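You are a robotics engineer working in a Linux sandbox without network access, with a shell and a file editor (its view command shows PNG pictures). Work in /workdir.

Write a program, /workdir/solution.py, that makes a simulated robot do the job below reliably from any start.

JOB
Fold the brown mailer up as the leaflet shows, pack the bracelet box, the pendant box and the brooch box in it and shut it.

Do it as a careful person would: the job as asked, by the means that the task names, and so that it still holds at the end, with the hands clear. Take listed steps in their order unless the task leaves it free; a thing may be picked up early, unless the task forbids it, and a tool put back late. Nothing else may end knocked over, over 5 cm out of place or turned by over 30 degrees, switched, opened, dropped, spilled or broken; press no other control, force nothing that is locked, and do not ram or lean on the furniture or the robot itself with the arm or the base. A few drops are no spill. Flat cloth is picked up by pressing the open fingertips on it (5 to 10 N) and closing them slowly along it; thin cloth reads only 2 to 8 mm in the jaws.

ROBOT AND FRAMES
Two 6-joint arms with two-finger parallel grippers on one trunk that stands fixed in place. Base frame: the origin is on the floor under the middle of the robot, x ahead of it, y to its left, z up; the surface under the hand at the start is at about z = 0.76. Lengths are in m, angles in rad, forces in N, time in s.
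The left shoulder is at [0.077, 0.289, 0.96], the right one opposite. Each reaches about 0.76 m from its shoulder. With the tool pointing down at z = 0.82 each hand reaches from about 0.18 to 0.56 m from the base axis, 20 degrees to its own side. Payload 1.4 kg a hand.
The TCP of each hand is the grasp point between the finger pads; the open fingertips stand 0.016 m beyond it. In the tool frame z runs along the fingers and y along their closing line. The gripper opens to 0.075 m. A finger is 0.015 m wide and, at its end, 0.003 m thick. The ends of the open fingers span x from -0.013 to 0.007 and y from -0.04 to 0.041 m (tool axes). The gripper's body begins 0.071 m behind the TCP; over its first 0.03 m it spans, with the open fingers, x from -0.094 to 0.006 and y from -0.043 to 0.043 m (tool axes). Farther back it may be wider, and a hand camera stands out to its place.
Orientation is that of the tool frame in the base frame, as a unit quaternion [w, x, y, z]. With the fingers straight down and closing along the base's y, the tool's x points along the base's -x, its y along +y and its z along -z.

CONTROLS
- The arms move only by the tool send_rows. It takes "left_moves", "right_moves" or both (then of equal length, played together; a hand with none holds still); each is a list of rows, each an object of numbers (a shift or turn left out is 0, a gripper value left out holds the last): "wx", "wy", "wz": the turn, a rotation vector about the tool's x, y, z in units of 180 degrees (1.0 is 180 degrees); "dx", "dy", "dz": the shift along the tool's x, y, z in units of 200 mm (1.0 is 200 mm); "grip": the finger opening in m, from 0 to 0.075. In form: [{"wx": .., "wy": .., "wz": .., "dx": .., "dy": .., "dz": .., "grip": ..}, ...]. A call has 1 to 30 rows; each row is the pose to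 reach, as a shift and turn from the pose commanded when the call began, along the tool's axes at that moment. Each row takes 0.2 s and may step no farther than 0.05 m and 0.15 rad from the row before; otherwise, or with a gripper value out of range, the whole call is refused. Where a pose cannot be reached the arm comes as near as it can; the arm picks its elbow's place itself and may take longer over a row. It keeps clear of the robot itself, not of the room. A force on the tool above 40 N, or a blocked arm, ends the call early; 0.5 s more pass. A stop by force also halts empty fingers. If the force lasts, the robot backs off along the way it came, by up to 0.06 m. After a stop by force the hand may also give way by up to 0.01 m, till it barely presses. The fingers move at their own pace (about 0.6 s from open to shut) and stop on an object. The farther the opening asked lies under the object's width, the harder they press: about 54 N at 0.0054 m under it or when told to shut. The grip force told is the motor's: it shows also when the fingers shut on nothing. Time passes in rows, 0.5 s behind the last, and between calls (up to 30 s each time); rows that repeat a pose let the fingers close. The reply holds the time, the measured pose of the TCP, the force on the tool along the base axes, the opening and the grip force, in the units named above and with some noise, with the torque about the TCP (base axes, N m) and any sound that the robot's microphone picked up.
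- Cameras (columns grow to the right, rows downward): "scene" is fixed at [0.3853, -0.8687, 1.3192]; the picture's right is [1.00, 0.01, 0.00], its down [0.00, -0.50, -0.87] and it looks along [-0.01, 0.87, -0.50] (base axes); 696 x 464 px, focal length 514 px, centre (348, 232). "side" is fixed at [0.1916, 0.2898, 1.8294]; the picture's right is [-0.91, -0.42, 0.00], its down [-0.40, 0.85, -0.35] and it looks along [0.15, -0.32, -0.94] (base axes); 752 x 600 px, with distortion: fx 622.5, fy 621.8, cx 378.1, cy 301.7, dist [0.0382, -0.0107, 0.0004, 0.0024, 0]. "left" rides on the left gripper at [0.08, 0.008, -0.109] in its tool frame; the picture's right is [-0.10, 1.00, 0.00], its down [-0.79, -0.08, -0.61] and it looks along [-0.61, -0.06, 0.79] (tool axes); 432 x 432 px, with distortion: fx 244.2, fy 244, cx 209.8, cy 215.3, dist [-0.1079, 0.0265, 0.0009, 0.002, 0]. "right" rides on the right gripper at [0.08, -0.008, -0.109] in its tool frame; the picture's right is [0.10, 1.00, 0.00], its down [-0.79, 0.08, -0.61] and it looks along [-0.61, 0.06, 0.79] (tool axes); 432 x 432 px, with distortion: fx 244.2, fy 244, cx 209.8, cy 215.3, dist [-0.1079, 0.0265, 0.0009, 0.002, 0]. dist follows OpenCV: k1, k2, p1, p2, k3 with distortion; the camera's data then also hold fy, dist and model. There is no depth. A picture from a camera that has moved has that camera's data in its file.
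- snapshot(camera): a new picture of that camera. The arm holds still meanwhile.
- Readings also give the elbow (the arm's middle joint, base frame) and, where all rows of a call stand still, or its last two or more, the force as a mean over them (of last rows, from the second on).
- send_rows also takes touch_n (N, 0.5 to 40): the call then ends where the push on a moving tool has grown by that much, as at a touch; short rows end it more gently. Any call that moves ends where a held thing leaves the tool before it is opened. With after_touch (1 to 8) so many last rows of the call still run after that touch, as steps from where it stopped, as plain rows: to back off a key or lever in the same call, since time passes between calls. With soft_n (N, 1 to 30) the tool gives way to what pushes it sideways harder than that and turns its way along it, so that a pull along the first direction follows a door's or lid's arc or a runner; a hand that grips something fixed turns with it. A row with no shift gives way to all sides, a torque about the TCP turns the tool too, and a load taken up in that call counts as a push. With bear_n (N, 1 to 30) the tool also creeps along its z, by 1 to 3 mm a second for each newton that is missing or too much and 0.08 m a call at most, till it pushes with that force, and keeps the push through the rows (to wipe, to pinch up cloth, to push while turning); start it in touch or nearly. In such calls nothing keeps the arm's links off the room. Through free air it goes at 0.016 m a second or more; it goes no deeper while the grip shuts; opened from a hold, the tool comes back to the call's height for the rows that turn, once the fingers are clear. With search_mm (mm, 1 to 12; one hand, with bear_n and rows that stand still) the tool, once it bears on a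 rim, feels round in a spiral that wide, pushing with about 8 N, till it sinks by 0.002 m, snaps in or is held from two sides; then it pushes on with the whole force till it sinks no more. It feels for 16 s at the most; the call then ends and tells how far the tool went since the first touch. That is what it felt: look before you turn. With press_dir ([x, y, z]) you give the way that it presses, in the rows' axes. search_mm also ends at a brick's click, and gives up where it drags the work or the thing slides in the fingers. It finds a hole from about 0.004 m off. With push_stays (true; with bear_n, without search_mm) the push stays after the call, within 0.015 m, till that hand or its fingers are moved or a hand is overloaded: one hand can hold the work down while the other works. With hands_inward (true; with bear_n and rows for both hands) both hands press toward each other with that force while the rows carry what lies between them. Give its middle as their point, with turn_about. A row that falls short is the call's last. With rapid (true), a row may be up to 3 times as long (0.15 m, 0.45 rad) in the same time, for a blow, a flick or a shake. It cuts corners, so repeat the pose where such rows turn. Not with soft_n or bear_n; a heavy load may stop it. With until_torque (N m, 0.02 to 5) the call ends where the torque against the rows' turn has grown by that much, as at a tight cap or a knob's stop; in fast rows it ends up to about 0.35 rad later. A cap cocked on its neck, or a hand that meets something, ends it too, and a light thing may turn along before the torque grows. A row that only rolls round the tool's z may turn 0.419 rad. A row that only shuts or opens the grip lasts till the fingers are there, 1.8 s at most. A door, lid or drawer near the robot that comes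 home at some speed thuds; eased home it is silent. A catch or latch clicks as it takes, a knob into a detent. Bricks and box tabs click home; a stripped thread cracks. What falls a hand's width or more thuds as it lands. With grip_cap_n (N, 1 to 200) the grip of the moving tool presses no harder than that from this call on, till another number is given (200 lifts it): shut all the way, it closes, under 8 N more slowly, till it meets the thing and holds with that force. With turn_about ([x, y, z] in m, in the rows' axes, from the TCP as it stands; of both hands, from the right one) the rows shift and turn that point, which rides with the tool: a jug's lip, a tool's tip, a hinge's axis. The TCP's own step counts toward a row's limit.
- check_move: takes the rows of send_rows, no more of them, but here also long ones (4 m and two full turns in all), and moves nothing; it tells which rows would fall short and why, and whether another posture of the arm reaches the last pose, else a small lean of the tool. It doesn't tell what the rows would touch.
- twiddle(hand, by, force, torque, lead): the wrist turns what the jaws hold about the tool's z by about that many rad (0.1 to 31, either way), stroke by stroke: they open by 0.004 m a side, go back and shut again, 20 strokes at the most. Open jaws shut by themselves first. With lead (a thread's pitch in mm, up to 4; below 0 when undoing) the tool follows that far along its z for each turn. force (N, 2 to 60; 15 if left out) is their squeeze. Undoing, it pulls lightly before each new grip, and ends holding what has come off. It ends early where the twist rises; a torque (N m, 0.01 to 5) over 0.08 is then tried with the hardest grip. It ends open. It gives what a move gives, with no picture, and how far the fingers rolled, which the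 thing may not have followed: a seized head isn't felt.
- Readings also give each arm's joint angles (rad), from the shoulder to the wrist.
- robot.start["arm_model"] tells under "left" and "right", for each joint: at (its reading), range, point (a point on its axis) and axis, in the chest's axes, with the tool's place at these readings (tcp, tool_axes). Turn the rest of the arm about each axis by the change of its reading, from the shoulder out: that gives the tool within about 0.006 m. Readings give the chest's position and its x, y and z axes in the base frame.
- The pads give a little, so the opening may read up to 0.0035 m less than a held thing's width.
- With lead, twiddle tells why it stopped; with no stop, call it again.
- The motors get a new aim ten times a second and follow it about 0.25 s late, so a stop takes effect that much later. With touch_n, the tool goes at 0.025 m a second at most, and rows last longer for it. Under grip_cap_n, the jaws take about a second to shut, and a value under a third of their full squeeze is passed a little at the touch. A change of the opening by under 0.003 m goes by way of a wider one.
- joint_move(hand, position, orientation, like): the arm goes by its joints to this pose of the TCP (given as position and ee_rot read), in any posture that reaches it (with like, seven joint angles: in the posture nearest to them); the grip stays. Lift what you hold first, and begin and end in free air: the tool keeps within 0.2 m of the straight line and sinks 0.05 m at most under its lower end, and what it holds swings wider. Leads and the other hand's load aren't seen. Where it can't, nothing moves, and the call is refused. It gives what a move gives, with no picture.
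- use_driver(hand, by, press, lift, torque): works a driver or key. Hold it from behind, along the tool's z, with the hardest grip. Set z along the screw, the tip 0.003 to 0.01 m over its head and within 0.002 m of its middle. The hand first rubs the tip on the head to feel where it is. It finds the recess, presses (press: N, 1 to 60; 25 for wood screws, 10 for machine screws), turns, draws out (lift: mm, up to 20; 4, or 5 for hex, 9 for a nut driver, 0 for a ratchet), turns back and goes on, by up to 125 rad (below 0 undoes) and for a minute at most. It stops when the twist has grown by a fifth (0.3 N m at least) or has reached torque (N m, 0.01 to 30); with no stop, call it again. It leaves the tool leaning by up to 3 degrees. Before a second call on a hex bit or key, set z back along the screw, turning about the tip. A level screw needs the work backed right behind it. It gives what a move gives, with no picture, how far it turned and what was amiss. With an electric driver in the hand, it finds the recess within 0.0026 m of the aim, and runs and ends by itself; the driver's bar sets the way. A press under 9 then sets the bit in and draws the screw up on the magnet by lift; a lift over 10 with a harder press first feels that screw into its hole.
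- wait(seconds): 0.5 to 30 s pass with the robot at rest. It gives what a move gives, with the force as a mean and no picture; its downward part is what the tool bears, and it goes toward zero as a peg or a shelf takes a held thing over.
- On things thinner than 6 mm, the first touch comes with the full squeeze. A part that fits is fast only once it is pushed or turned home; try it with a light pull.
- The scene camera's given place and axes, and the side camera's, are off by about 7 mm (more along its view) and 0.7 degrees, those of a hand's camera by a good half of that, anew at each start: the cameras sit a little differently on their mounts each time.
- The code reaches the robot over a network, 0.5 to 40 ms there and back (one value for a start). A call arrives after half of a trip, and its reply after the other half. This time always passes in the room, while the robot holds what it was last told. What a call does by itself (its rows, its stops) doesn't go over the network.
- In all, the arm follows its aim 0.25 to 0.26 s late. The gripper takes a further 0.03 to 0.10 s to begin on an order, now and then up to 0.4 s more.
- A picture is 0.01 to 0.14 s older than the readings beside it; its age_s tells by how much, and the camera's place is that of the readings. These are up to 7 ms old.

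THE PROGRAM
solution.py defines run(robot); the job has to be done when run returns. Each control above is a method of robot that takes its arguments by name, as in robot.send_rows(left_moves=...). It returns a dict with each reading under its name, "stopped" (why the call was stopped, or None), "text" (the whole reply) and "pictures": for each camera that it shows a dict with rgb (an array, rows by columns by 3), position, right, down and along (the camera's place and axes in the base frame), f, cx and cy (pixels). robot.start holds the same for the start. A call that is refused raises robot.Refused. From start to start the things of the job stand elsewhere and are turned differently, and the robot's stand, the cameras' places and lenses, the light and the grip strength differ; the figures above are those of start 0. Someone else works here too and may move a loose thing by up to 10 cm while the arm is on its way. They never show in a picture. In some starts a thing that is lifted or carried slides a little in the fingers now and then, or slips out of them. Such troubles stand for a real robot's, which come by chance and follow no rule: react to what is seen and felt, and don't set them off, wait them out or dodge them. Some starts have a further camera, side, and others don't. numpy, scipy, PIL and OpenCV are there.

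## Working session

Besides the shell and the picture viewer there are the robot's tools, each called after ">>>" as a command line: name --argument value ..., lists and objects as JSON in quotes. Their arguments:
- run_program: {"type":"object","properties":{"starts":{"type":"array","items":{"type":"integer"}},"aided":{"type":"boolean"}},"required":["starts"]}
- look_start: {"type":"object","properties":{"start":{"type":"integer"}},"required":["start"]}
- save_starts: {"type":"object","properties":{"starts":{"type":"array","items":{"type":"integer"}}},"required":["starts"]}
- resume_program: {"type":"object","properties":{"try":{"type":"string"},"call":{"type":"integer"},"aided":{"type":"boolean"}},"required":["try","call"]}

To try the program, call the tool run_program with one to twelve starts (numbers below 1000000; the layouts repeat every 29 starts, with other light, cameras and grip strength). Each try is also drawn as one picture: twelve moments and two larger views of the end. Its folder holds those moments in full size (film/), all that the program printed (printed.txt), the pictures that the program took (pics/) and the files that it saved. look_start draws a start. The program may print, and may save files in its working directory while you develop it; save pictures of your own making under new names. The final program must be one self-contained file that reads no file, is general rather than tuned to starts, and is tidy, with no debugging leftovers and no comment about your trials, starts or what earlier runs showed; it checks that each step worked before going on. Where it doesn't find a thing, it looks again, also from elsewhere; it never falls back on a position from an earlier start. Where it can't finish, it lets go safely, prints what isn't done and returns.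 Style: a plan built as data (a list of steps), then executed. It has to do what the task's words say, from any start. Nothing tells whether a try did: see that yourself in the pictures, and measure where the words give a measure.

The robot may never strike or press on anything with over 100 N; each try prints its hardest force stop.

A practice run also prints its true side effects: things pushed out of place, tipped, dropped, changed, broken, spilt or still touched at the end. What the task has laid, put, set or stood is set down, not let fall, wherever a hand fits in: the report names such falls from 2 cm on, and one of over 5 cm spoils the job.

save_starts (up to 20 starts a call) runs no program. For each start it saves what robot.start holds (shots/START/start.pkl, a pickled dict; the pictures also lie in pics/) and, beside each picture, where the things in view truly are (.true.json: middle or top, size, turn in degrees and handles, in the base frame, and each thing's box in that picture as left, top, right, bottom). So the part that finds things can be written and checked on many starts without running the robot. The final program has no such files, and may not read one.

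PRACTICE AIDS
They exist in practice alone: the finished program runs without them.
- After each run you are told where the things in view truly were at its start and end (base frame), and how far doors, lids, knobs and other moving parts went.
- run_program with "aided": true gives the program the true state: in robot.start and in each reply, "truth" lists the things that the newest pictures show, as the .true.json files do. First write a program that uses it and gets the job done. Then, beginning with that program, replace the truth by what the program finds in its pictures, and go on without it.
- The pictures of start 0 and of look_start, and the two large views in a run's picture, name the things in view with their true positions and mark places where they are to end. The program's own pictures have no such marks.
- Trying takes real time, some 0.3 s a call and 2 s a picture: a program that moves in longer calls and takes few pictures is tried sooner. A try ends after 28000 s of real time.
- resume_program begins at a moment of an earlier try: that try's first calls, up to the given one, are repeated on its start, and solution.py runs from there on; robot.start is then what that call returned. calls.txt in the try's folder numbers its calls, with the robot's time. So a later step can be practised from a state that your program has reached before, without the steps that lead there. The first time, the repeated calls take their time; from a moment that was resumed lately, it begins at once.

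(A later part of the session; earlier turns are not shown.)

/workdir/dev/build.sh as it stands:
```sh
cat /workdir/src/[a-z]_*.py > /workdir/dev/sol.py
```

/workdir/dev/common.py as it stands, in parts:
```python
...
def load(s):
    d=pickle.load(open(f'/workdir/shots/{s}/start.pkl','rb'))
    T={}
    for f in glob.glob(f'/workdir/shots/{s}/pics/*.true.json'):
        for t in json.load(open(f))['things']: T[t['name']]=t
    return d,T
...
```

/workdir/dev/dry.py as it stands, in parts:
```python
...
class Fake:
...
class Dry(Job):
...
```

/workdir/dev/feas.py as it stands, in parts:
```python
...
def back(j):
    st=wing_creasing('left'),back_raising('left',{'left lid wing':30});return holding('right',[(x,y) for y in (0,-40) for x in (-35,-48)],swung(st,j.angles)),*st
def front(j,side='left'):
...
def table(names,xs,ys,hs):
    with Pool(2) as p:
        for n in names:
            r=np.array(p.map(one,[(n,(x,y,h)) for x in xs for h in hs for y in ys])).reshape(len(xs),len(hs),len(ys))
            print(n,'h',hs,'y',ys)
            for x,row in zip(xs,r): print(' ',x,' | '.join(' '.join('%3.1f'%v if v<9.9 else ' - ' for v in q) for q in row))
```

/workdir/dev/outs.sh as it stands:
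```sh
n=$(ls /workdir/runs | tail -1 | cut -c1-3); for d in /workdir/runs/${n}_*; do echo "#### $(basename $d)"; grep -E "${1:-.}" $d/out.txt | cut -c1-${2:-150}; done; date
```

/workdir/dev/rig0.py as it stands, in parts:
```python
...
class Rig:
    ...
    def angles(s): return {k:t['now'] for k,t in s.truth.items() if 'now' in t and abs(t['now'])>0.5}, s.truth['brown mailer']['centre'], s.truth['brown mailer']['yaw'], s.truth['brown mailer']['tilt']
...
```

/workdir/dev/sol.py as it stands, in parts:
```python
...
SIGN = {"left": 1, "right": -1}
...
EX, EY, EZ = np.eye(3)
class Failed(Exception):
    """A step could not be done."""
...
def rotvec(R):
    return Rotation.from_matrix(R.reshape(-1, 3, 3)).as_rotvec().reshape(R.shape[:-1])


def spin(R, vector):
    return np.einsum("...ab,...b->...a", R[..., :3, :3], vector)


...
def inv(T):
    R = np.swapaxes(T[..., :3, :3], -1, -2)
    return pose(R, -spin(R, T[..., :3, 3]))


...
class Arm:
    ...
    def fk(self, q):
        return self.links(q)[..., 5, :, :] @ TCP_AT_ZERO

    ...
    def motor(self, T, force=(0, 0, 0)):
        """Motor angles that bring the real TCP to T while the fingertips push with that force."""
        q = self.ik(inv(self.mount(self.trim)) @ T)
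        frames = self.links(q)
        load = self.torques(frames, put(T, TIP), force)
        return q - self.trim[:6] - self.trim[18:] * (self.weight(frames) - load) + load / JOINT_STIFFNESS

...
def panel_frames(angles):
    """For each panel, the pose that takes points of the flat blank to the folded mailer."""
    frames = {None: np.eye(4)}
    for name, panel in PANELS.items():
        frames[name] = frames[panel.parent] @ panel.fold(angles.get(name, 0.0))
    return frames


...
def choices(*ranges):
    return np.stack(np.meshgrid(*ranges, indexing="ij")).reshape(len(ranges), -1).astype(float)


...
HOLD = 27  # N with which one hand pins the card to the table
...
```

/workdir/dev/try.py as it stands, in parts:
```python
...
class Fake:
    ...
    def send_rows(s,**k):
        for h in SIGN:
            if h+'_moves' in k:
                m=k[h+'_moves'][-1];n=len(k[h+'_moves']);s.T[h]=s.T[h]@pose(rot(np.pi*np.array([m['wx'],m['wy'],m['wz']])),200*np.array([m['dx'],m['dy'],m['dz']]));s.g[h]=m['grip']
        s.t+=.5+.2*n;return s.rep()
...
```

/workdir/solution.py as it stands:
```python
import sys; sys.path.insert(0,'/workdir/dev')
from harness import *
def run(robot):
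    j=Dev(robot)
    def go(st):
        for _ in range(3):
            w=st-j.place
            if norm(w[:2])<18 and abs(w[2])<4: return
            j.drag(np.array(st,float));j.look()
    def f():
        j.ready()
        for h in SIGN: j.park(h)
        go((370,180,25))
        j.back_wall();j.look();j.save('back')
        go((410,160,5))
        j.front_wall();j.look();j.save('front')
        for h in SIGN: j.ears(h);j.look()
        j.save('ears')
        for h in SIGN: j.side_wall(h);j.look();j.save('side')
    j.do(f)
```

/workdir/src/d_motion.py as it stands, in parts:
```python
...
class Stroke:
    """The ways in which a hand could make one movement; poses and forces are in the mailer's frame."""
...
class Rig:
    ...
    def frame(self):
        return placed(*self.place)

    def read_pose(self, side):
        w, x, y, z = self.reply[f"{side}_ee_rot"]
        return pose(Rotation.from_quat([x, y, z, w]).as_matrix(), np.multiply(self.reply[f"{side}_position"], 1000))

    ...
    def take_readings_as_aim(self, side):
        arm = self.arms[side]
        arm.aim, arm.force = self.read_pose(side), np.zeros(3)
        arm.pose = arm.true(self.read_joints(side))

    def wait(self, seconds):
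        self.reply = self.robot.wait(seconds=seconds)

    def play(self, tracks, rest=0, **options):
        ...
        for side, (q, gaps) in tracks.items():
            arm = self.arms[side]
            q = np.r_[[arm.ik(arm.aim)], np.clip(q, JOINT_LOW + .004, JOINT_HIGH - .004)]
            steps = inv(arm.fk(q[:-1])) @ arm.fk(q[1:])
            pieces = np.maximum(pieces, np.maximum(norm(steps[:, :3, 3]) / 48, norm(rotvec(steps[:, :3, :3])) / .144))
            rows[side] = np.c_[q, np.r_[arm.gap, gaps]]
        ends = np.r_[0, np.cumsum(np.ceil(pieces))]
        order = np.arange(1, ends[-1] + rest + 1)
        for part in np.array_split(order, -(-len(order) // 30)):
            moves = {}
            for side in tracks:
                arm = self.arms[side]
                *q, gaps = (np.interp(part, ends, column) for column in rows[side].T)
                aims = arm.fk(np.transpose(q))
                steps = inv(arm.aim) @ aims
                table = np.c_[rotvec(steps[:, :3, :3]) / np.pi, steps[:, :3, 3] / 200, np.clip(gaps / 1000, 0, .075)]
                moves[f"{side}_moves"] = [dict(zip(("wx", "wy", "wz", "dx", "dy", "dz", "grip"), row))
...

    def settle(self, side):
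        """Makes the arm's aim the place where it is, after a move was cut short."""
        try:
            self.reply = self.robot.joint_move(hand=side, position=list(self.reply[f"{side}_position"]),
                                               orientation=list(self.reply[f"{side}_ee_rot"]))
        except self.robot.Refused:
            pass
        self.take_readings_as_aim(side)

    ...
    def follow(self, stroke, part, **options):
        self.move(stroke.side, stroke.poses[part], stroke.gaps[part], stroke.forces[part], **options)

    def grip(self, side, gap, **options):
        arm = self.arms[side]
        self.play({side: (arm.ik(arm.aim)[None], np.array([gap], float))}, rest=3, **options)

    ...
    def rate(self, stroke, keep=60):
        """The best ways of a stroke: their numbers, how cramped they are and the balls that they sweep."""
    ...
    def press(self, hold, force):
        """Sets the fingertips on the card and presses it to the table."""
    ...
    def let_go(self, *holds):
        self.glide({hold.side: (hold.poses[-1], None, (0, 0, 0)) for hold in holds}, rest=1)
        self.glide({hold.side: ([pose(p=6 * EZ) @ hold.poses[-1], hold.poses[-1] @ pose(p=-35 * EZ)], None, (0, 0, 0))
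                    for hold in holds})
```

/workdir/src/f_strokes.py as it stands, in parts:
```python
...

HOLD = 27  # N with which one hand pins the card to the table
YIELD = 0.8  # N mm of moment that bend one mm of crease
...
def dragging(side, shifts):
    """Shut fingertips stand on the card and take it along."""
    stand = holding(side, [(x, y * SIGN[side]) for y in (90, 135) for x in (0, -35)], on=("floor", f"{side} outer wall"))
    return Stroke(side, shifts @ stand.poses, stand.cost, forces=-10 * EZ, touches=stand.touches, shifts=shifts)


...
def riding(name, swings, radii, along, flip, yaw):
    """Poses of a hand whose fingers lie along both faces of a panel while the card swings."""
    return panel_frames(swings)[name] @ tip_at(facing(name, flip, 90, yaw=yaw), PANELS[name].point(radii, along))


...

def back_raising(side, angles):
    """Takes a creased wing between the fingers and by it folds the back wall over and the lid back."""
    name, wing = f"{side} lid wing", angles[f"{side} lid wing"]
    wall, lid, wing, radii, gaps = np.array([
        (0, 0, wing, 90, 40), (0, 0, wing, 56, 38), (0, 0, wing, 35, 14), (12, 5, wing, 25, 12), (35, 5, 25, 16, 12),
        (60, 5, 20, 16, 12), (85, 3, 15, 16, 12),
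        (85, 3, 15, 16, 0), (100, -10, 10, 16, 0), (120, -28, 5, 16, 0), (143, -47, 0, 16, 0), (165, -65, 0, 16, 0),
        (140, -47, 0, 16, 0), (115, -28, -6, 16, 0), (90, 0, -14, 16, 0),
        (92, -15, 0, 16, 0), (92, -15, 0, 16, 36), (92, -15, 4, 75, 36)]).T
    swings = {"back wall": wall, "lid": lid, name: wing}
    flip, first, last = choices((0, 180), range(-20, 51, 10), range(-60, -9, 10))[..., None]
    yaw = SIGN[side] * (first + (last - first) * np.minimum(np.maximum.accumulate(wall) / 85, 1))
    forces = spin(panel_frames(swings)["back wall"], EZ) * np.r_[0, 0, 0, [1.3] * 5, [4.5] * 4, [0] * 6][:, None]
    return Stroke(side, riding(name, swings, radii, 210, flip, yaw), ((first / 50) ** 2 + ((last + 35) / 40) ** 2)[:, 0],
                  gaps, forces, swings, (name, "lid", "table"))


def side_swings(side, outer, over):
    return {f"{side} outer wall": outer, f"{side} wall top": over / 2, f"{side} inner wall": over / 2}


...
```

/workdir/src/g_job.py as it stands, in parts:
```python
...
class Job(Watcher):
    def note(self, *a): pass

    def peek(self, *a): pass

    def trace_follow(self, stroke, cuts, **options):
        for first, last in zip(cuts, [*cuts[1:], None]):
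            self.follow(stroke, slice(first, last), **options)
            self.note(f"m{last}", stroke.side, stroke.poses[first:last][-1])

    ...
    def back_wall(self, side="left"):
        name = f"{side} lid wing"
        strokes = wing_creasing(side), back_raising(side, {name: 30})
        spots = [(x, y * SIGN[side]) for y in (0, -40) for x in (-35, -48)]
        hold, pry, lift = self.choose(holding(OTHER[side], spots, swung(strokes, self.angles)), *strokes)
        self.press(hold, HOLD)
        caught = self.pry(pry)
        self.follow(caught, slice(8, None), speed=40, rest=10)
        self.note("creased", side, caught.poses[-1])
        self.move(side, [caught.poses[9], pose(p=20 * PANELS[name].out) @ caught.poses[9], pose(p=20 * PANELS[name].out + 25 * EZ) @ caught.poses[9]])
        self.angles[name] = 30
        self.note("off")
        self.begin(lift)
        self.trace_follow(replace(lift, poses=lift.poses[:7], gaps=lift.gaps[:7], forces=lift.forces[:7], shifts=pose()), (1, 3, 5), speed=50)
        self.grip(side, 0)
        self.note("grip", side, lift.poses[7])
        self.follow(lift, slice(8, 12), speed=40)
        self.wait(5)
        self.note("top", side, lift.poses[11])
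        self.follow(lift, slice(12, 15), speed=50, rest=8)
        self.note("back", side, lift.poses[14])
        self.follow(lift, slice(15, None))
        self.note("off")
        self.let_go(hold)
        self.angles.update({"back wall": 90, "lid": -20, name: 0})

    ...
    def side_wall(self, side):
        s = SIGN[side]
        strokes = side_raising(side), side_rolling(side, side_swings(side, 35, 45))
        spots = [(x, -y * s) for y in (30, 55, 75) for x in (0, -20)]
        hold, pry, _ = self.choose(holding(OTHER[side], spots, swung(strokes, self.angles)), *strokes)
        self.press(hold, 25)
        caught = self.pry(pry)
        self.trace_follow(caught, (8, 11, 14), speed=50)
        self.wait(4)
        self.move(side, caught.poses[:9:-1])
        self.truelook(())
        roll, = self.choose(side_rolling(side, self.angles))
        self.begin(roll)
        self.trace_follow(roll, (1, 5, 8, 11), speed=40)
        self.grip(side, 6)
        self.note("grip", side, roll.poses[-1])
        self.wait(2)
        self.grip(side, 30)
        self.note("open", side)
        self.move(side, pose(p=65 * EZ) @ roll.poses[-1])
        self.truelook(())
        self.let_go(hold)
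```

```bash
cd /workdir; sh dev/outs.sh '^[^ ]' 170 | head -150
```

```text
#### 035_start0
17 dragged off[-3.4 -15.1 -5.3]
22 look
37 dragged off[-1.1 -4.3 -2.9]
42 look
58 nick -2.7 l tip[208 131 4] F[2 -4 0] lag[1 -1.6 -2.3]
61 pry l tip[206 118 32] F[1 0 0] lag[-1.2 -15.4 5] llw=1.1
70 nick -2.8 l tip[207 132 3] F[-1 -6 4] lag[-0.1 -0.7 -3.1] llw=-0.0
FAILED 74 the arm was stopped: stopped in row 6 (right hand): the force on the tool passed its limit at 40 N (the readin ['back_wall', 'pry', 'follow']
end clock 122 real 237 cpu 6
#### 035_start14
17 dragged off[-7.9 -28.5 -22]
22 look
37 dragged off[-4.5 -14.3 -14.9]
42 look
57 dragged off[-5.5 -6.7 -10.9]
62 look
79 nick -0.6 l tip[207 130 7] F[0 -6 0] lag[0 -3 -0.8] llw=3.9 off[1.5 0.7 -0.2]
82 pry l tip[207 131 29] F[1 -4 1] lag[-0.5 -2.5 -0.4] bw=2.0 llw=12.0 off[1.5 0.2 -0.4]
83 creased l tip[207 110 59] F[-1 -2 1] lag[0.2 1.1 -3.5] bw=0.4 llw=49.2 off[1.8 -0.1 -0.8]
84 off llw=23.6 off[1.8 -0.1 -0.9]
86 m3 l tip[210 126 18] F[-1 -1 1] lag[0.2 -0.4 -0.5] off[1.8 -0.1 -0.9]
87 m5 l tip[176 115 88] F[0 -2 -1] lag[0.5 4.3 -6.1] bw=17.2 llw=56.4 l=9.4 off[1.8 -0.8 -1.3]
FAILED 89 the arm was stopped: stopped in row 13 (left hand): the held thing left the tool; the commanded pose is now th ['back_wall', 'trace_follow', 'follow']
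end clock 161 real 322 cpu 9
#### 035_start24
16 dragged off[3.5 -8.6 -1.4]
21 look
39 nick -2.8 l tip[206 128 4] F[1 -3 1] lag[-0.6 -4.6 -1.5] llw=2.7
42 pry l tip[206 130 27] F[-1 -2 1] lag[-1.1 -3.4 -0.3] bw=2.2 llw=10.4
43 creased l tip[206 109 60] F[1 -2 1] lag[-1.2 0.3 -1.2] llw=48.3 l=0.9
44 off bw=-0.0 llw=22.8 l=0.0
46 m3 l tip[209 128 19] F[1 0 0] lag[-0.9 1 0.3] llw=24.0
FAILED 48 the arm was stopped: stopped in row 9 (left hand): the held thing left the tool; the commanded pose is now the ['back_wall', 'trace_follow', 'follow']
end clock 87 real 164 cpu 4
#### 035_start28
19 dragged off[-3.1 -17.7 -6.4]
24 look
39 dragged off[0 -6.6 -3.9]
44 look
64 nick -4.4 l tip[206 128 2] F[-1 -4 0] lag[-0.7 -4.7 -2] llw=2.4
67 pry l tip[207 129 26] F[-3 -3 1] lag[-0.5 -4.4 0.3] bw=2.4 llw=9.6
68 creased l tip[206 109 59] F[1 -2 1] lag[-0.6 0.1 -0.5] bw=1.1 llw=48.7 l=0.8 off[0.9 -0.9 -0.7]
69 off bw=0.0 llw=23.4 l=-0.0 off[0.9 -1 -0.7]
71 m3 l tip[209 127 19] F[0 -1 1] lag[-1.4 0.2 -0.1] off[0.9 -1 -0.7]
FAILED 73 the arm was stopped: stopped in row 9 (left hand): the held thing left the tool; the commanded pose is now the ['back_wall', 'trace_follow', 'follow']
end clock 125 real 243 cpu 6
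#### 035_start5
20 dragged off[ 7.5 -15.6 -16.8]
25 look
43 dragged off[4.4 -2.4 -8.4]
48 look
67 dragged off[3 -1.3 -7]
72 look
89 nick -2.3 l tip[207 128 5] F[1 -3 1] lag[-0.1 -4.6 -1.5] llw=3.3
92 pry l tip[206 130 26] F[0 -4 1] lag[-1 -3.4 -1.1] bw=2.1 llw=10.4
93 creased l tip[208 110 58] F[0 -2 1] lag[0.7 0.8 -3.4] bw=1.4 llw=45.1 l=1.0 off[0.9 -1.3 -0.9]
94 off bw=0.0 llw=20.5 l=-0.0 off[0.9 -1.3 -0.9]
96 m3 l tip[209 127 17] F[-2 0 1] lag[-0.8 0.2 -2.3] llw=21.5 off[0.9 -1.3 -0.9]
97 m5 l tip[178 116 89] F[-2 -3 2] lag[2.3 4.9 -5.3] fw=1.2 bw=16.5 llw=52.2 l=9.0 off[0.8 -1.3 -0.9] e6 TILT 1
98 mNone l tip[73 120 141] F[-2 -6 0] gap 13.9 lag[2.1 8.3 -3.3] bw=65.3 llw=57.3 l=10.0 off[1 -1.3 -1]
FAILED 100 the arm was stopped: stopped in row 1 (right hand): the force on the tool passed its limit at 40 N (the readin ['back_wall', 'grip', 'play']
end clock 163 real 311 cpu 8
#### 035_start7
17 dragged off[21.1 -34.7 -16.9]
22 look
37 dragged off[ 6.1 -19.6 -11.4]
42 look
61 dragged off[3.5 -6.4 -5.3]
66 look
83 nick -4.0 l tip[207 127 3] F[-1 -3 0] lag[0.1 -5.4 -1.6] llw=2.9
86 pry l tip[207 128 26] F[1 -2 0] lag[-0.3 -5 0.3] bw=2.5 llw=10.1
87 creased l tip[206 109 57] F[1 -2 0] lag[-0.8 0.5 -2.7] bw=1.3 llw=45.7 l=1.0 off[0.6 -1.2 -0.6]
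88 off bw=0.0 llw=21.6 l=-0.0 off[0.6 -1.2 -0.7]
90 m3 l tip[210 128 18] F[-1 0 0] lag[0 0.8 -1.2] off[0.6 -1.2 -0.7]
FAILED 92 the arm was stopped: stopped in row 9 (left hand): the held thing left the tool; the commanded pose is now the ['back_wall', 'trace_follow', 'follow']
end clock 157 real 303 cpu 8
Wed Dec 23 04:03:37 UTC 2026
```

```bash
cd /workdir; python3 -c "
import pickle,sys
sys.path.insert(0,'dev')
for s in (24,0,5):
    t=pickle.load(open(f'runs/035_start{s}/trace.pkl','rb'))
    for a,r in t[-7:]: print(s,r['right_force'],r['left_force'],r['left_grip_force'])
"; grep -h -i "stopped" runs/035_start24/calls.txt runs/035_start0/calls.txt | cut -c1-500
python3 - <<'E'
p='/workdir/src/f_strokes.py';s=open(p).read()
a=s.index('def back_raising');b=s.index('def side_swings')
s=s[:a]+'''def back_raising(side, angles):
    """Grips a creased wing and by it folds the back wall over and the lid back."""
    name, wing = f"{side} lid wing", angles[f"{side} lid wing"]
    wall, lid, wing, radii, gaps, pushes = np.array([
        (0, 0, wing, 90, 40, 0), (0, 0, wing, 56, 30, 0), (0, 0, wing, 31, 12, 0),
        (12, 7, wing, 31, 0, 1.2), (35, 7, 20, 31, 0, 1.2), (60, 7, 15, 31, 0, 1.2), (85, 3, 15, 31, 0, 2),
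        (100, -10, 10, 31, 0, 4), (120, -28, 5, 31, 0, 4.5), (143, -47, 0, 31, 0, 4.5), (165, -65, 0, 31, 0, 4.5),
        (140, -47, 0, 31, 0, 2), (115, -28, -6, 31, 0, 0), (90, 0, -14, 31, 0, 0),
        (92, -15, 0, 31, 0, 0), (92, -15, 0, 31, 36, 0), (92, -15, 4, 75, 36, 0)]).T
    swings = {"back wall": wall, "lid": lid, name: wing}
    flip, first, last = choices((0, 180), range(-40, 41, 10), range(-60, 1, 10))[..., None]
    yaw = SIGN[side] * (first + (last - first) * np.minimum(np.maximum.accumulate(wall) / 85, 1))
    forces = spin(panel_frames(swings)["back wall"], EZ) * pushes[:, None]
    return Stroke(side, riding(name, swings, radii, 212, flip, yaw), (np.abs(first - last) / 30 + ((last + 25) / 50) ** 2)[:, 0],
                  gaps, forces, swings, (name, "lid", "table"))


'''+s[b:]
s=s.replace("for y in (90, 135) for x in (0, -35)","for y in (170, 135) for x in (0, -35, 35)").replace("HOLD = 27","HOLD = 23")
open(p,'w').write(s)
E
sed -i "s/{'left lid wing':30}/{'left lid wing':23}/; s/for y in (0,-40) for x in (-35,-48)/for y in (0,-40) for x in (-28,-36)/" dev/feas.py
sh dev/build.sh; cd dev; python3 -c "
from feas import *
table(['back'],(350,370,390),(130,160,190),(10,15,20,25))"
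```

```text
24 [-0.7, -0.4, 25.4] [-3.7, 3.0, 2.1] 1.2
24 [0.1, 0.5, 25.4] [0.4, 2.6, -1.3] 1.4
24 [-0.6, -0.1, 25.4] [-2.7, 1.7, -0.3] 0.8
24 [0.1, -0.7, 25.0] [-1.3, -0.9, 0.0] 0.1
24 [0.3, -0.1, 25.0] [1.2, 0.5, -0.1] 0.0
24 [-0.7, 0.1, 24.6] [-0.8, -0.5, -0.1] 0.2
24 [0.3, 0.8, 4.5] [-0.6, 0.2, -0.3] 0.5
0 [0.0, 0.7, 24.3] [-0.5, 0.7, -0.1] 0.0
0 [0.5, -1.0, 24.7] [2.0, 0.8, 4.6] 0.1
0 [0.0, 0.3, 24.5] [-0.7, 7.1, 6.2] 2.2
0 [-0.5, -0.4, 25.7] [-1.4, 6.3, -3.5] 2.4
0 [-0.2, -0.1, 25.1] [-0.4, -0.2, -0.2] 0.1
0 [-0.4, 0.3, 25.2] [-4.6, 5.4, 1.4] 1.6
0 [1.2, 0.9, 3.9] [-0.3, 0.4, 1.5] 0.0
5 [0.3, 0.0, 26.6] [-0.5, 2.0, -0.4] 0.3
5 [-0.7, -0.6, 25.9] [0.8, -0.5, -0.8] 0.0
5 [0.0, -0.1, 25.5] [-0.2, -1.4, 0.1] 0.0
5 [-0.9, 0.1, 26.3] [1.8, 1.0, -0.6] 0.0
5 [-1.1, -1.0, 27.2] [0.8, 3.8, -2.1] 2.8
5 [0.1, -0.4, 26.2] [0.3, 6.1, -0.1] 10.3
5 [1.0, 1.7, 6.5] [1.2, 1.2, -0.5] 55.2
back h (10, 15, 20, 25) y (130, 160, 190)
  350 2.0 3.2 4.5 | 1.6 2.0 3.2 | 1.3 1.8 2.2 | 1.0 1.4 2.1
  370 2.3 3.7 5.2 | 1.7 2.1 3.6 | 1.3 1.7 2.2 | 1.0 1.4 1.7
  390 2.9 4.3 6.7 | 1.9 2.8 4.0 | 1.3 1.6 2.5 | 1.0 1.6 1.7
```

```bash
cd /workdir; grep -h -A0 "left the tool" -r runs/035_start24/*.txt | cut -c1-600 | head -3; tail -3 runs/035_start24/calls.txt | cut -c1-400; cd dev; cat > /tmp/q.py <<'E'
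from feas import *
for p in ((370,160,25),(370,160,18),(370,130,25),(370,160,35),(380,130,40)):
    j=Dry(Fake());j.place=np.array(p,float);st=back_raising('left',{'left lid wing':23});w,c,b=j.rate(st,8)
    f,a,l=choices((0, 180), range(-40, 41, 10), range(-60, 1, 10));print(p,[(int(f[i]),int(a[i]),int(l[i]),round(float(x),1)) for i,x in zip(w,c)])
    for y in (-10,-20,-30):
        i=np.flatnonzero((f==f[w[0]])&(a==y)&(l==y))[0];q=j.arms['left'].motor(j.frame@st.poses[i]);m=np.minimum(q-JOINT_LOW,JOINT_HIGH-q);print('  ',y,' '.join(f'{v:.1f}/{k}' for v,k in zip(m.min(1),m.argmin(1))))
E
python3 /tmp/q.py 2>&1 || PYTHONPATH=. python3 /tmp/q.py
```

```text
FAILED 48 the arm was stopped: stopped in row 9 (left hand): the held thing left the tool; the commanded pose is now the ['back_wall', 'trace_follow', 'follow']
46 83.2 s send_rows
47 86.1 s send_rows
48 86.8 s joint_move
Traceback (most recent call last):
  File "/tmp/q.py", line 1, in <module>
    from feas import *
ModuleNotFoundError: No module named 'feas'Traceback (most recent call last):
  File "/tmp/q.py", line 1, in <module>
    from feas import *
  File "/workdir/dev/feas.py", line 2, in <module>
    from dry import *
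  File "/workdir/dev/dry.py", line 2, in <module>
    from sol import *
  File "/workdir/dev/sol.py", line 8, in <module>
    import cv2
ModuleNotFoundError: No module named 'cv2'
```

```bash
cd /workdir/dev; cp /tmp/q.py q.py; python3 q.py
```

```text
(370, 160, 25) [(0, 0, -30, 0.0), (0, 10, -30, 0.0), (0, 0, -40, 0.0), (0, 20, -30, 0.0), (0, 10, -40, 0.0), (0, 0, -20, 1.2), (0, 0, -50, 0.0), (0, 30, -30, 0.0)]
   -10 -0.9/3 -0.8/3 -0.7/3 0.4/3 0.3/4 0.2/4 0.2/4 0.1/4 0.0/5 -0.4/5 -0.5/5 -0.3/5 -0.4/5 -0.6/5 -0.0/5 -0.0/5 -0.2/5
   -20 -1.1/3 -1.0/3 -0.9/3 -0.6/3 0.4/3 0.4/4 0.4/4 0.3/4 0.3/4 0.2/5 0.1/5 0.2/5 0.0/5 -0.2/5 0.3/3 0.3/3 0.2/5
   -30 -1.2/3 -1.2/3 -1.1/3 -0.9/3 0.1/3 0.5/4 0.5/4 0.5/4 0.5/4 0.5/5 0.4/2 0.5/5 0.3/5 0.0/5 0.4/3 0.4/3 0.3/3
(370, 160, 18) [(0, 10, -30, 0.1), (0, 20, -30, 0.1), (0, 10, -40, 0.0), (0, 30, -30, 0.1), (0, 20, -40, 0.0), (0, 10, -50, 0.0), (0, 30, -40, 0.0), (0, 20, -50, 0.0)]
   -10 -1.0/3 -0.9/3 -0.8/3 0.0/3 0.3/4 0.2/4 0.2/4 0.1/5 -0.3/5 -0.6/5 -0.7/5 -0.5/5 -0.5/5 -0.7/5 -0.2/5 -0.2/5 -0.3/5
   -20 -1.1/3 -1.1/3 -1.0/3 -0.8/3 0.2/3 0.4/4 0.3/4 0.3/4 0.2/5 -0.1/5 -0.2/5 -0.1/5 -0.2/5 -0.4/5 0.1/3 0.1/3 -0.0/3
   -30 -1.2/3 -1.2/3 -1.2/3 -1.0/3 -0.2/3 0.4/3 0.5/4 0.5/4 0.4/5 0.2/5 0.2/5 0.2/5 0.1/5 -0.1/5 0.2/3 0.2/3 0.1/3
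(370, 130, 25) [(0, 0, -20, 0.0), (0, 0, -30, 0.0), (0, 10, -20, 0.0), (0, 10, -30, 0.0), (0, 20, -20, 0.0), (0, 0, -40, 0.0), (0, 30, -20, 0.0), (0, 20, -30, 0.0)]
   -10 -0.8/3 -0.4/3 0.0/3 0.4/4 0.4/4 0.3/4 0.3/4 0.2/4 0.1/4 0.1/5 0.1/5 0.1/5 -0.2/5 -0.5/5 0.2/4 0.2/4 0.0/5
   -20 -1.0/3 -1.0/3 -0.9/3 0.1/3 0.5/4 0.4/4 0.4/4 0.4/4 0.3/4 0.3/4 0.3/2 0.3/4 0.2/5 -0.1/5 0.3/4 0.3/4 0.3/5
   -30 -1.2/3 -1.1/3 -1.1/3 -0.9/3 0.3/3 0.6/4 0.6/4 0.6/4 0.5/4 0.5/2 0.3/2 0.5/4 0.5/5 0.2/5 0.5/4 0.5/4 0.4/3
(370, 160, 35) [(0, 0, -50, 0.0), (0, 10, -50, 0.0), (0, 0, -60, 0.0), (0, 20, -50, 0.0), (0, -10, -50, 1.1), (0, 10, -60, 0.0), (0, 30, -50, 0.0), (0, 20, -60, 0.0)]
   -10 0.0/3 0.2/3 0.3/3 0.4/4 0.4/4 0.3/4 0.2/2 0.2/4 0.2/4 0.1/4 0.1/4 0.1/4 -0.1/5 -0.4/5 0.1/4 0.1/4 0.0/5
   -20 -1.0/3 -0.9/3 -0.8/3 0.3/3 0.5/4 0.4/4 0.4/2 0.4/2 0.3/4 0.3/2 0.1/2 0.3/4 0.3/4 -0.0/5 0.3/4 0.3/4 0.4/4
   -30 -1.2/3 -1.1/3 -1.0/3 -0.1/3 0.4/3 0.6/4 0.5/2 0.5/2 0.4/2 0.3/2 0.2/2 0.4/2 0.5/4 0.3/5 0.5/4 0.5/4 0.5/3
(380, 130, 40) [(0, -10, -50, 0.2), (0, 0, -50, 0.0), (0, 10, -50, 0.0), (0, -10, -60, 0.2), (0, 0, -60, 0.0), (0, 20, -50, 0.0), (0, 10, -60, 0.0), (0, 30, -50, 0.0)]
   -10 0.4/4 0.4/4 0.4/4 0.4/4 0.4/4 0.4/4 0.0/2 0.0/2 -0.0/2 -0.1/2 -0.2/2 -0.0/2 0.1/4 0.1/5 0.2/4 0.2/4 0.2/4
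   -20 -0.0/3 0.1/3 0.2/3 0.4/4 0.5/4 0.5/4 0.2/2 0.2/2 0.1/2 0.1/2 -0.1/2 0.1/2 0.3/4 0.3/4 0.3/4 0.3/4 0.3/4
   -30 -1.1/3 -1.0/3 -0.9/3 0.2/3 0.6/4 0.6/4 0.4/2 0.3/2 0.3/2 0.2/2 0.0/2 0.2/2 0.5/4 0.5/4 0.5/4 0.5/4 0.5/4
```

```bash
cd /workdir; grep -rhoE "(stopped in row|out of reach)[^']*" runs/0[0-2]*/printed.txt runs/0[0-2]*/out.txt 2>/dev/null | sed -E 's/[0-9]+/N/g' | sort | uniq -c | sort -rn | cut -c1-420 | head
```

```text
      7 out of reach, approached as far as the arm can
      1 stopped in row N (right hand): the force on the tool passed its limit at N N (the readings are from after the stop); the commanded pose is now the measured one
      1 stopped in row N (right hand)
      1 out of reach, approached as far as the arm can: row N (row N: joint N at its end (N is at the shoulder); short by N.N m and N.N rad)
```

```bash
cd /workdir; python3 - <<'E'
p='src/d_motion.py';s=open(p).read()
a=s.index("        for part in np.array_split(order");b=s.index("    def settle")
s=s[:a]+'''        while len(order):
            part, moves = np.array_split(order, -(-len(order) // 30))[0], {}
            for side in tracks:
                arm = self.arms[side]
                *q, gaps = (np.interp(part, ends, column) for column in rows[side].T)
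                aims = arm.fk(np.transpose(q))
                steps = inv(arm.aim) @ aims
                table = np.c_[rotvec(steps[:, :3, :3]) / np.pi, steps[:, :3, 3] / 200, np.clip(gaps / 1000, 0, .075)]
                moves[f"{side}_moves"] = [dict(zip(("wx", "wy", "wz", "dx", "dy", "dz", "grip"), row))
                                          for row in table.tolist()]
                arm.aim, arm.gap = aims[-1], gaps[-1]
            order = order[self.send(list(tracks), len(part), **moves, **options):]

    def send(self, sides, count, **arguments):
        """Gives the number of rows that are done; card that brushes past the fingers is no reason to give up."""
        try:
            self.reply = self.robot.send_rows(**arguments)
            stop, short = self.reply["stopped"], any("out of reach" in key for key in self.reply)
        except self.robot.Refused as refusal:
            stop, short = str(refusal), True
        if short:
            for side in sides:
                self.settle(side)
        if stop: self.note(f"STOP {stop[:70]} {self.reply['left_force']} {self.reply['right_force']}")
        if stop and "left the tool" in stop and not (short or self.carried):
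            for side in sides:
                self.arms[side].aim = self.read_pose(side)
            return max(int(stop.split()[3]) - 1, 0)
        if stop or short:
            for side in SIGN:
                self.take_readings_as_aim(side)
            raise Failed(f"an arm was stopped: {stop or 'out of reach'}")
        return count

'''+s[b:]
open(p,'w').write(s)
p='src/g_job.py';s=open(p).read()
a=s.index("        self.trace_follow(replace(lift");b=s.index('''        self.note("off")
        self.let_go(hold)
        self.angles.update({"back''')
s=s[:a]+'''        self.follow(lift, slice(1, 3), speed=50)
        self.grip(side, 0, grip_cap_n=self.CAP)
        self.note("grip", side, lift.poses[2])
        self.follow(lift, slice(3, 5), speed=50)
        self.note("m4", side, lift.poses[4])
        self.follow(lift, slice(5, 7), speed=50)
        self.note("m6", side, lift.poses[6])
        self.peek(side)
        self.follow(lift, slice(7, 11), speed=40, grip_cap_n=200)
        self.wait(5)
        self.note("top", side, lift.poses[10])
        self.follow(lift, slice(11, 14), speed=50, rest=8)
        self.note("back", side, lift.poses[13])
        self.follow(lift, slice(14, None))
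'''+s[b:]
s=s.replace("{name: 30}","{name: 23}").replace("[name] = 30","[name] = 23").replace("(-35, -48)","(-28, -36)").replace("self.press(hold, 25)","self.press(hold, HOLD)").replace("    def note(self","    CAP = 200\n    def note(self")
open(p,'w').write(s)
E
sh dev/build.sh; sed -i 's/        go((370,180,25))/        j.CAP=25 if j.number in (0,24) else 200\n        go((370,170,25))/' solution.py; python3 dev/try.py 7 | cut -c1-200 | head -5
```

```text
  plan 0.08 0.21 l r97 l15 t-93 @[-36 187   3] | r r-38 l15 t87 @[   6 -151    3]
  plan 0.04 0.17 l r92 l15 t-78 @[ -6 176   3] | r r92 l15 t102 @[   5 -164    3]
  plan 0.00 1.67 r r90 l40 t-160 @[-28   0   4] | l r-0 l6 t90 @[207 140   3] | l r7 l67 t101 @[212 148  23]
== state 64 back clock 127 real 7
  plan 0.05 0.19 l r86 l15 t-104 @[ 18 164   3] | r r86 l15 t116 @[  -5 -175    3]
```

>>> run_program --starts '[0,24,28]' --aided true

```text
start 0: the program ran to its end; ended at 61 s after 35 calls; force stops 1, the hardest at 40 N; side effects: sample mailer is still touched; picture: runs/036_start0/film.png
truly, at the start (base frame, m): brown mailer middle [0.397, 0.096, 0.761], turned -93.0 degrees; bracelet box middle [0.285, -0.262, 0.769], turned -148.0 degrees; brown mailer inside top [0.401, 0.095, 0.763], turned -93.0 degrees; pendant box middle [0.448, -0.231, 0.769], turned 4.0 degrees; brooch box middle [0.523, -0.143, 0.769], turned -72.0 degrees; brown mailer front wall middle [0.295, 0.1, 0.761], turned to 0.0 degrees (shut 90.0, open 0.0); brown mailer left front ear middle [0.303, 0.235, 0.761], turned to -0.0 degrees (shut 90.0, open 0.0); brown mailer right front ear middle [0.29, -0.034, 0.761], turned to -0.0 degrees (shut 90.0, open 0.0); brown mailer left outer wall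 middle [0.404, 0.239, 0.761], turned to 0.0 degrees (shut 90.0, open 0.0); brown mailer right outer wall middle [0.39, -0.048, 0.761], turned to 0.0 degrees (shut 90.0, open 0.0); brown mailer right inner wall middle [0.386, -0.125, 0.761], turned to 0.0 degrees (shut 90.0, open 0.0); brown mailer back wall middle [0.499, 0.091, 0.761], turned to -0.0 degrees (shut 90.0, open 0.0); brown mailer left wall top middle [0.406, 0.278, 0.761], turned to 0.0 degrees (shut 90.0, open 0.0); brown mailer right wall top middle [0.388, -0.087, 0.761], turned to 0.0 degrees (shut 90.0, open 0.0); brown mailer left back ear middle [0.504, 0.226, 0.761], turned to 0.0 degrees (shut 90.0, open 0.0); brown mailer right back ear middle [0.491, -0.044, 0.761], turned to 0.0 degrees (shut 90.0, open 0.0)
truly, at the end (base frame, m): brown mailer middle [0.385, 0.161, 0.761], turned -70.0 degrees; bracelet box middle [0.285, -0.262, 0.769], turned -148.0 degrees; brown mailer inside top [0.388, 0.162, 0.763], turned -70.0 degrees; pendant box middle [0.448, -0.231, 0.769], turned 4.0 degrees; brooch box middle [0.523, -0.143, 0.769], turned -72.0 degrees; brown mailer left lid wing middle [0.532, 0.348, 0.762], turned to 0.1 degrees (shut 90.0, open 0.0); brown mailer front wall middle [0.289, 0.125, 0.762], turned to 0.2 degrees (shut 90.0, open 0.0); brown mailer left back ear middle [0.432, 0.322, 0.762], turned to 0.0 degrees (shut 90.0, open 0.0); brown mailer back wall middle [0.48, 0.196, 0.762], turned to 0.0 degrees (shut 90.0, open 0.0); brown mailer lid middle [0.575, 0.231, 0.762], turned to -0.0 degrees (shut 90.0, open 0.0); brown mailer right outer wall middle [0.435, 0.026, 0.762], turned to 0.1 degrees (shut 90.0, open 0.0); brown mailer right front ear middle [0.337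, -0.001, 0.762], turned to 0.1 degrees (shut 90.0, open 0.0); brown mailer left outer wall middle [0.335, 0.296, 0.762], turned to 0.0 degrees (shut 90.0, open 0.0); brown mailer left front ear middle [0.243, 0.252, 0.762], turned to 0.0 degrees (shut 90.0, open 0.0); brown mailer tuck flap middle [0.665, 0.265, 0.762], turned to 0.0 degrees (shut 90.0, open 0.0); brown mailer right wall top middle [0.448, -0.011, 0.762], turned to 0.2 degrees (shut 90.0, open 0.0)
truly, parts that move: brown mailer front wall turns from 90 (shut) to 0 (open) degrees: 0 at the start, 0 to 0.2 on the way, 0.2 at the end; brown mailer left front ear turns from 90 (shut) to 0 (open) degrees: -0 at the start, -0 to 0.1 on the way, 0 at the end; brown mailer right front ear turns from 90 (shut) to 0 (open) degrees: -0 at the start, -0 to 0.1 on the way, 0.1 at the end; brown mailer left outer wall turns from 90 (shut) to 0 (open) degrees: 0 at the start, -0.1 to 0 on the way, 0 at the end; brown mailer right outer wall turns from 90 (shut) to 0 (open) degrees: 0 at the start, 0 to 0.1 on the way, 0.1 at the end; brown mailer right inner wall turns from 90 (shut) to 0 (open) degrees: 0 at the start, 0 to 0 on the way, -0 at the end; brown mailer back wall turns from 90 (shut) to 0 (open) degrees: -0 at the start, -0 to -0 on the way, 0 at the end; brown mailer left wall top turns from 90 (shut) to 0 (open) degrees: 0 at the start, 0 to 0.6 on the way, 0.6 at the end

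start 24: the program ran to its end; ended at 309 s after 161 calls; force stops 0; side effects: sample mailer is still touched; picture: runs/036_start24/film.png
truly, at the start (base frame, m): brown mailer middle [0.396, 0.149, 0.761], turned -69.0 degrees; bracelet box middle [0.24, -0.19, 0.769], turned 79.0 degrees; brown mailer inside top [0.399, 0.151, 0.763], turned -69.0 degrees; pendant box middle [0.34, -0.249, 0.769], turned 52.0 degrees; brooch box middle [0.554, -0.144, 0.769], turned -35.0 degrees; brown mailer front wall middle [0.3, 0.114, 0.761], turned to 0.0 degrees (shut 90.0, open 0.0); brown mailer right front ear middle [0.349, -0.012, 0.761], turned to -0.0 degrees (shut 90.0, open 0.0); brown mailer left front ear middle [0.254, 0.241, 0.761], turned to -0.0 degrees (shut 90.0, open 0.0); brown mailer right outer wall middle [0.446, 0.015, 0.761], turned to 0.0 degrees (shut 90.0, open 0.0); brown mailer left outer wall middle [0.345, 0.284, 0.761], turned to 0.0 degrees (shut 90.0, open 0.0); brown mailer right wall top middle [0.46, -0.022, 0.761], turned to 0.0 degrees (shut 90.0, open 0.0); brown mailer left wall top middle [0.331, 0.321, 0.761], turned to 0.0 degrees (shut 90.0, open 0.0); brown mailer right inner wall middle [0.473, -0.058, 0.761], turned to 0.0 degrees (shut 90.0, open 0.0); brown mailer back wall middle [0.491, 0.185, 0.761], turned to -0.0 degrees (shut 90.0, open 0.0); brown mailer left inner wall middle [0.318, 0.357, 0.761], turned to 0.0 degrees (shut 90.0, open 0.0); brown mailer right back ear middle [0.537, 0.058, 0.761], turned to 0.0 degrees (shut 90.0, open 0.0)
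truly, at the end (base frame, m): brown mailer middle [0.415, 0.162, 0.761], turned -86.0 degrees; bracelet box middle [0.24, -0.19, 0.769], turned 79.0 degrees; brown mailer inside top [0.419, 0.162, 0.763], turned -86.0 degrees; pendant box middle [0.34, -0.249, 0.769], turned 52.0 degrees; brooch box middle [0.554, -0.144, 0.769], turned -35.0 degrees; brown mailer front wall middle [0.313, 0.154, 0.761], turned to 0.0 degrees (shut 90.0, open 0.0); brown mailer back wall middle [0.488, 0.167, 0.797], turned to 79.3 degrees (shut 90.0, open 0.0); brown mailer right outer wall middle [0.426, 0.018, 0.762], turned to 0.3 degrees (shut 90.0, open 0.0); brown mailer right back ear middle [0.51, 0.036, 0.793], turned to -25.3 degrees (shut 90.0, open 0.0); brown mailer left front ear middle [0.304, 0.289, 0.762], turned to -0.0 degrees (shut 90.0, open 0.0); brown mailer right wall top middle [0.429, -0.021, 0.762], turned to 0.3 degrees (shut 90.0, open 0.0); brown mailer right front ear middle [0.325, 0.019, 0.762], turned to 0.3 degrees (shut 90.0, open 0.0); brown mailer lid middle [0.53, 0.17, 0.886], turned to -22.3 degrees (shut 90.0, open 0.0); brown mailer right lid wing middle [0.54, 0.047, 0.887], turned to 0.0 degrees (shut 90.0, open 0.0); brown mailer right inner wall middle [0.432, -0.059, 0.762], turned to -0.0 degrees (shut 90.0, open 0.0); brown mailer left outer wall middle [0.404, 0.305, 0.762], turned to 0.1 degrees (shut 90.0, open 0.0)
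truly, parts that move: brown mailer front wall turns from 90 (shut) to 0 (open) degrees: 0 at the start, 0 to 4.3 on the way, 0 at the end; brown mailer right front ear turns from 90 (shut) to 0 (open) degrees: -0 at the start, -0 to 0.4 on the way, 0.3 at the end; brown mailer left front ear turns from 90 (shut) to 0 (open) degrees: -0 at the start, -0 to -0 on the way, -0 at the end; brown mailer right outer wall turns from 90 (shut) to 0 (open) degrees: 0 at the start, 0 to 0.4 on the way, 0.3 at the end; brown mailer left outer wall turns from 90 (shut) to 0 (open) degrees: 0 at the start, 0 to 0.2 on the way, 0.1 at the end; brown mailer right wall top turns from 90 (shut) to 0 (open) degrees: 0 at the start, 0 to 0.5 on the way, 0.3 at the end; brown mailer left wall top turns from 90 (shut) to 0 (open) degrees: 0 at the start, 0 to 0.5 on the way, 0.5 at the end; brown mailer right inner wall turns from 90 (shut) to 0 (open) degrees: 0 at the start, 0 to 0 on the way, -0 at the end

start 28: the program ran to its end; ended at 46 s after 24 calls; force stops 0; side effects: none; picture: runs/036_start28/film.png
truly, at the start (base frame, m): brown mailer middle [0.403, 0.072, 0.761], turned -84.0 degrees; bracelet box middle [0.328, -0.269, 0.769], turned -70.0 degrees; brown mailer inside top [0.407, 0.073, 0.763], turned -84.0 degrees; pendant box middle [0.602, -0.285, 0.769], turned 157.0 degrees; brooch box middle [0.596, -0.166, 0.769], turned 43.0 degrees; brown mailer front wall middle [0.302, 0.062, 0.761], turned to 0.0 degrees (shut 90.0, open 0.0); brown mailer right inner wall middle [0.427, -0.148, 0.761], turned to 0.0 degrees (shut 90.0, open 0.0); brown mailer right wall top middle [0.422, -0.109, 0.761], turned to 0.0 degrees (shut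 90.0, open 0.0); brown mailer right front ear middle [0.317, -0.073, 0.761], turned to -0.0 degrees (shut 90.0, open 0.0); brown mailer left front ear middle [0.288, 0.196, 0.761], turned to -0.0 degrees (shut 90.0, open 0.0); brown mailer right outer wall middle [0.418, -0.071, 0.761], turned to 0.0 degrees (shut 90.0, open 0.0); brown mailer left outer wall middle [0.388, 0.216, 0.761], turned to 0.0 degrees (shut 90.0, open 0.0); brown mailer left wall top middle [0.384, 0.254, 0.761], turned to 0.0 degrees (shut 90.0, open 0.0); brown mailer back wall middle [0.505, 0.083, 0.761], turned to -0.0 degrees (shut 90.0, open 0.0); brown mailer right back ear middle [0.517, -0.051, 0.761], turned to 0.0 degrees (shut 90.0, open 0.0); brown mailer left inner wall middle [0.379, 0.292, 0.761], turned to 0.0 degrees (shut 90.0, open 0.0)
truly, at the end (base frame, m): brown mailer middle [0.387, 0.16, 0.762], turned -68.0 degrees; bracelet box middle [0.328, -0.269, 0.769], turned -70.0 degrees; brown mailer inside top [0.391, 0.161, 0.763], turned -68.0 degrees; pendant box middle [0.602, -0.285, 0.769], turned 157.0 degrees; brooch box middle [0.596, -0.166, 0.769], turned 43.0 degrees; brown mailer right outer wall middle [0.44, 0.026, 0.761], turned to -0.0 degrees (shut 90.0, open 0.0); brown mailer right wall top middle [0.454, -0.01, 0.762], turned to 0.4 degrees (shut 90.0, open 0.0); brown mailer right back ear middle [0.53, 0.071, 0.762], turned to 0.1 degrees (shut 90.0, open 0.0); brown mailer right inner wall middle [0.468, -0.046, 0.762], turned to -0.0 degrees (shut 90.0, open 0.0); brown mailer right front ear middle [0.343, -0.003, 0.762], turned to 0.0 degrees (shut 90.0, open 0.0); brown mailer back wall middle [0.482, 0.197, 0.762], turned to -0.0 degrees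 (shut 90.0, open 0.0); brown mailer right lid wing middle [0.622, 0.119, 0.762], turned to 0.0 degrees (shut 90.0, open 0.0); brown mailer front wall middle [0.292, 0.122, 0.762], turned to 0.1 degrees (shut 90.0, open 0.0); brown mailer left inner wall middle [0.306, 0.366, 0.762], turned to -0.0 degrees (shut 90.0, open 0.0); brown mailer left front ear middle [0.244, 0.248, 0.762], turned to 0.0 degrees (shut 90.0, open 0.0); brown mailer left wall top middle [0.32, 0.33, 0.762], turned to 1.1 degrees (shut 90.0, open 0.0)
truly, parts that move: brown mailer front wall turns from 90 (shut) to 0 (open) degrees: 0 at the start, 0 to 0.1 on the way, 0.1 at the end; brown mailer right inner wall turns from 90 (shut) to 0 (open) degrees: 0 at the start, 0 to 0 on the way, -0 at the end; brown mailer right wall top turns from 90 (shut) to 0 (open) degrees: 0 at the start, 0 to 0.4 on the way, 0.4 at the end; brown mailer right front ear turns from 90 (shut) to 0 (open) degrees: -0 at the start, -0 to -0 on the way, 0 at the end; brown mailer left front ear turns from 90 (shut) to 0 (open) degrees: -0 at the start, -0 to -0 on the way, 0 at the end; brown mailer right outer wall turns from 90 (shut) to 0 (open) degrees: 0 at the start, 0 to 0 on the way, -0 at the end; brown mailer left outer wall turns from 90 (shut) to 0 (open) degrees: 0 at the start, -0.1 to 0 on the way, -0 at the end; brown mailer left wall top turns from 90 (shut) to 0 (open) degrees: 0 at the start, 0 to 1.1 on the way, 1.1 at the end
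```

```bash
cd /workdir; sh dev/outs.sh '^[^ ]' 150 | grep -v 'look$'
```

```text
#### 036_start0
16 dragged off[ 1.6 -12.3 -3.8]
35 STOP stopped in row 3 (right hand): the force on the tool passed its limit [2.3, 0.5, 5.1] [1.2, -0.1, 1.7] off[2 0.7 -0.8]
FAILED 35 an arm was stopped: stopped in row 3 (right hand): the force on the tool passed its limit at 40 N (the reading ['back_wall', 'pry', 'catch_e
end clock 61 real 132 cpu 4
#### 036_start24
19 dragged off[4.8 -8.1 -1.4]
40 nick -2.5 l tip[207 128 5] F[0 -3 0] lag[-0.4 -4.4 -1.5] llw=3.2 off[1.4 0.8 -0.1]
43 pry l tip[206 130 28] F[2 -4 1] lag[-1.1 -3.3 0.5] bw=2.6 llw=11.0 off[1.4 0.7 -0.3]
44 creased l tip[206 111 58] F[0 -2 1] lag[-1.2 1.9 -3] bw=1.7 llw=45.4 l=1.2 off[1.6 0 -0.8]
45 off bw=0.0 llw=21.1 l=-0.0 off[1.7 -0.1 -0.9]
48 grip l tip[211 127 14] F[0 0 0] gap 2.4 lag[-0.9 1.6 0.3] llw=22.7 off[1.6 -0.1 -0.9]
49 m4 l tip[171 128 94] F[0 -1 4] gap 2.4 lag[-2 2.6 -6] bw=33.2 l=6.7 off[1.6 0 -0.8]
50 m6 l tip[66 135 138] F[-4 -2 7] gap 2.4 lag[-1.7 8.5 -9.3] fw=1.2 bw=84.1 llw=18.9 l=1.6 off[1.6 -0.5 -1.1] e3 TILT 1
53 top l tip[-10 135 91] F[ 2 -16 -14] gap 2.0 lag[4.9 7.7 -2.4] bw=153.7 lbe=-53.5 llw=1.7 l=-51.5 off[1 -3.1 -0.8]
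54 back l tip[74 133 138] F[1 0 8] gap 2.0 lag[-0.5 6.4 -8.7] fw=2.0 bw=95.4 rbe=-27.2 lbe=-27.2 llw=-11.7 l=-8.7 off[1.2 -3.8 -1.3] e5 TILT 2
55 off bw=82.4 llw=3.1 off[2.9 -4.7 -1.9] e11
62 look l=-20.1
== state 62 back clock 122 real 269
77 dragged bw=79.5 lbe=-26.1 off[-12.5 -1.1 4.3]
82 look fw=0.8 l=-21.8
98 dragged rbe=-25.8 off[-1.8 2.8 1.3]
117 nick -1.6 l tip[-106 33 8] F[5 0 2] lag[5.5 2 -0.2] fw=4.0
120 pry l tip[-80 28 47] F[0 0 1] lag[32.6 -3 19.1] fw=0.4 off[1.5 0.1 -0.5]
127 nick -1.3 l tip[-104 32 9] F[6 0 2] lag[7.6 1.6 0.3] fw=4.3 off[2.6 0.3 -0.8]
130 pry l tip[-79 28 47] F[-1 0 0] lag[33.2 -2.9 19.2] fw=0.0 off[3 0.2 -0.9]
137 nick -1.1 l tip[-77 26 19] F[-1 0 1] lag[34.8 -4.6 9.4] off[3.7 0.3 -1.2]
140 pry l tip[-79 28 47] F[0 1 1] lag[32.7 -3 18.3] off[4 0.2 -1.2]
147 nick -1.2 l tip[-79 27 18] F[-1 0 1] lag[32.9 -4.1 8.7] off[4.1 0.1 -1.3]
150 pry l tip[-79 28 46] F[0 0 1] lag[33.1 -2.5 18] off[4.3 0.1 -1.4]
157 nick -1.1 l tip[-76 27 18] F[0 2 0] lag[35.3 -3.7 9.3] off[4.9 0 -1.5]
160 pry l tip[-79 28 46] F[-1 0 0] lag[33 -2.7 17.9] off[5 0 -1.6]
FAILED 161 the edge slips off the finger ['front_wall', 'pry']
end clock 309 real 628 cpu 10
#### 036_start28
21 dragged lwt=1.1 off[ 2.5 -18 -4.2]
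FAILED 24 an arm was stopped: out of reach ['go', 'look', 'stand_by']
end clock 46 real 93 cpu 3
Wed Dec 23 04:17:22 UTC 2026
```

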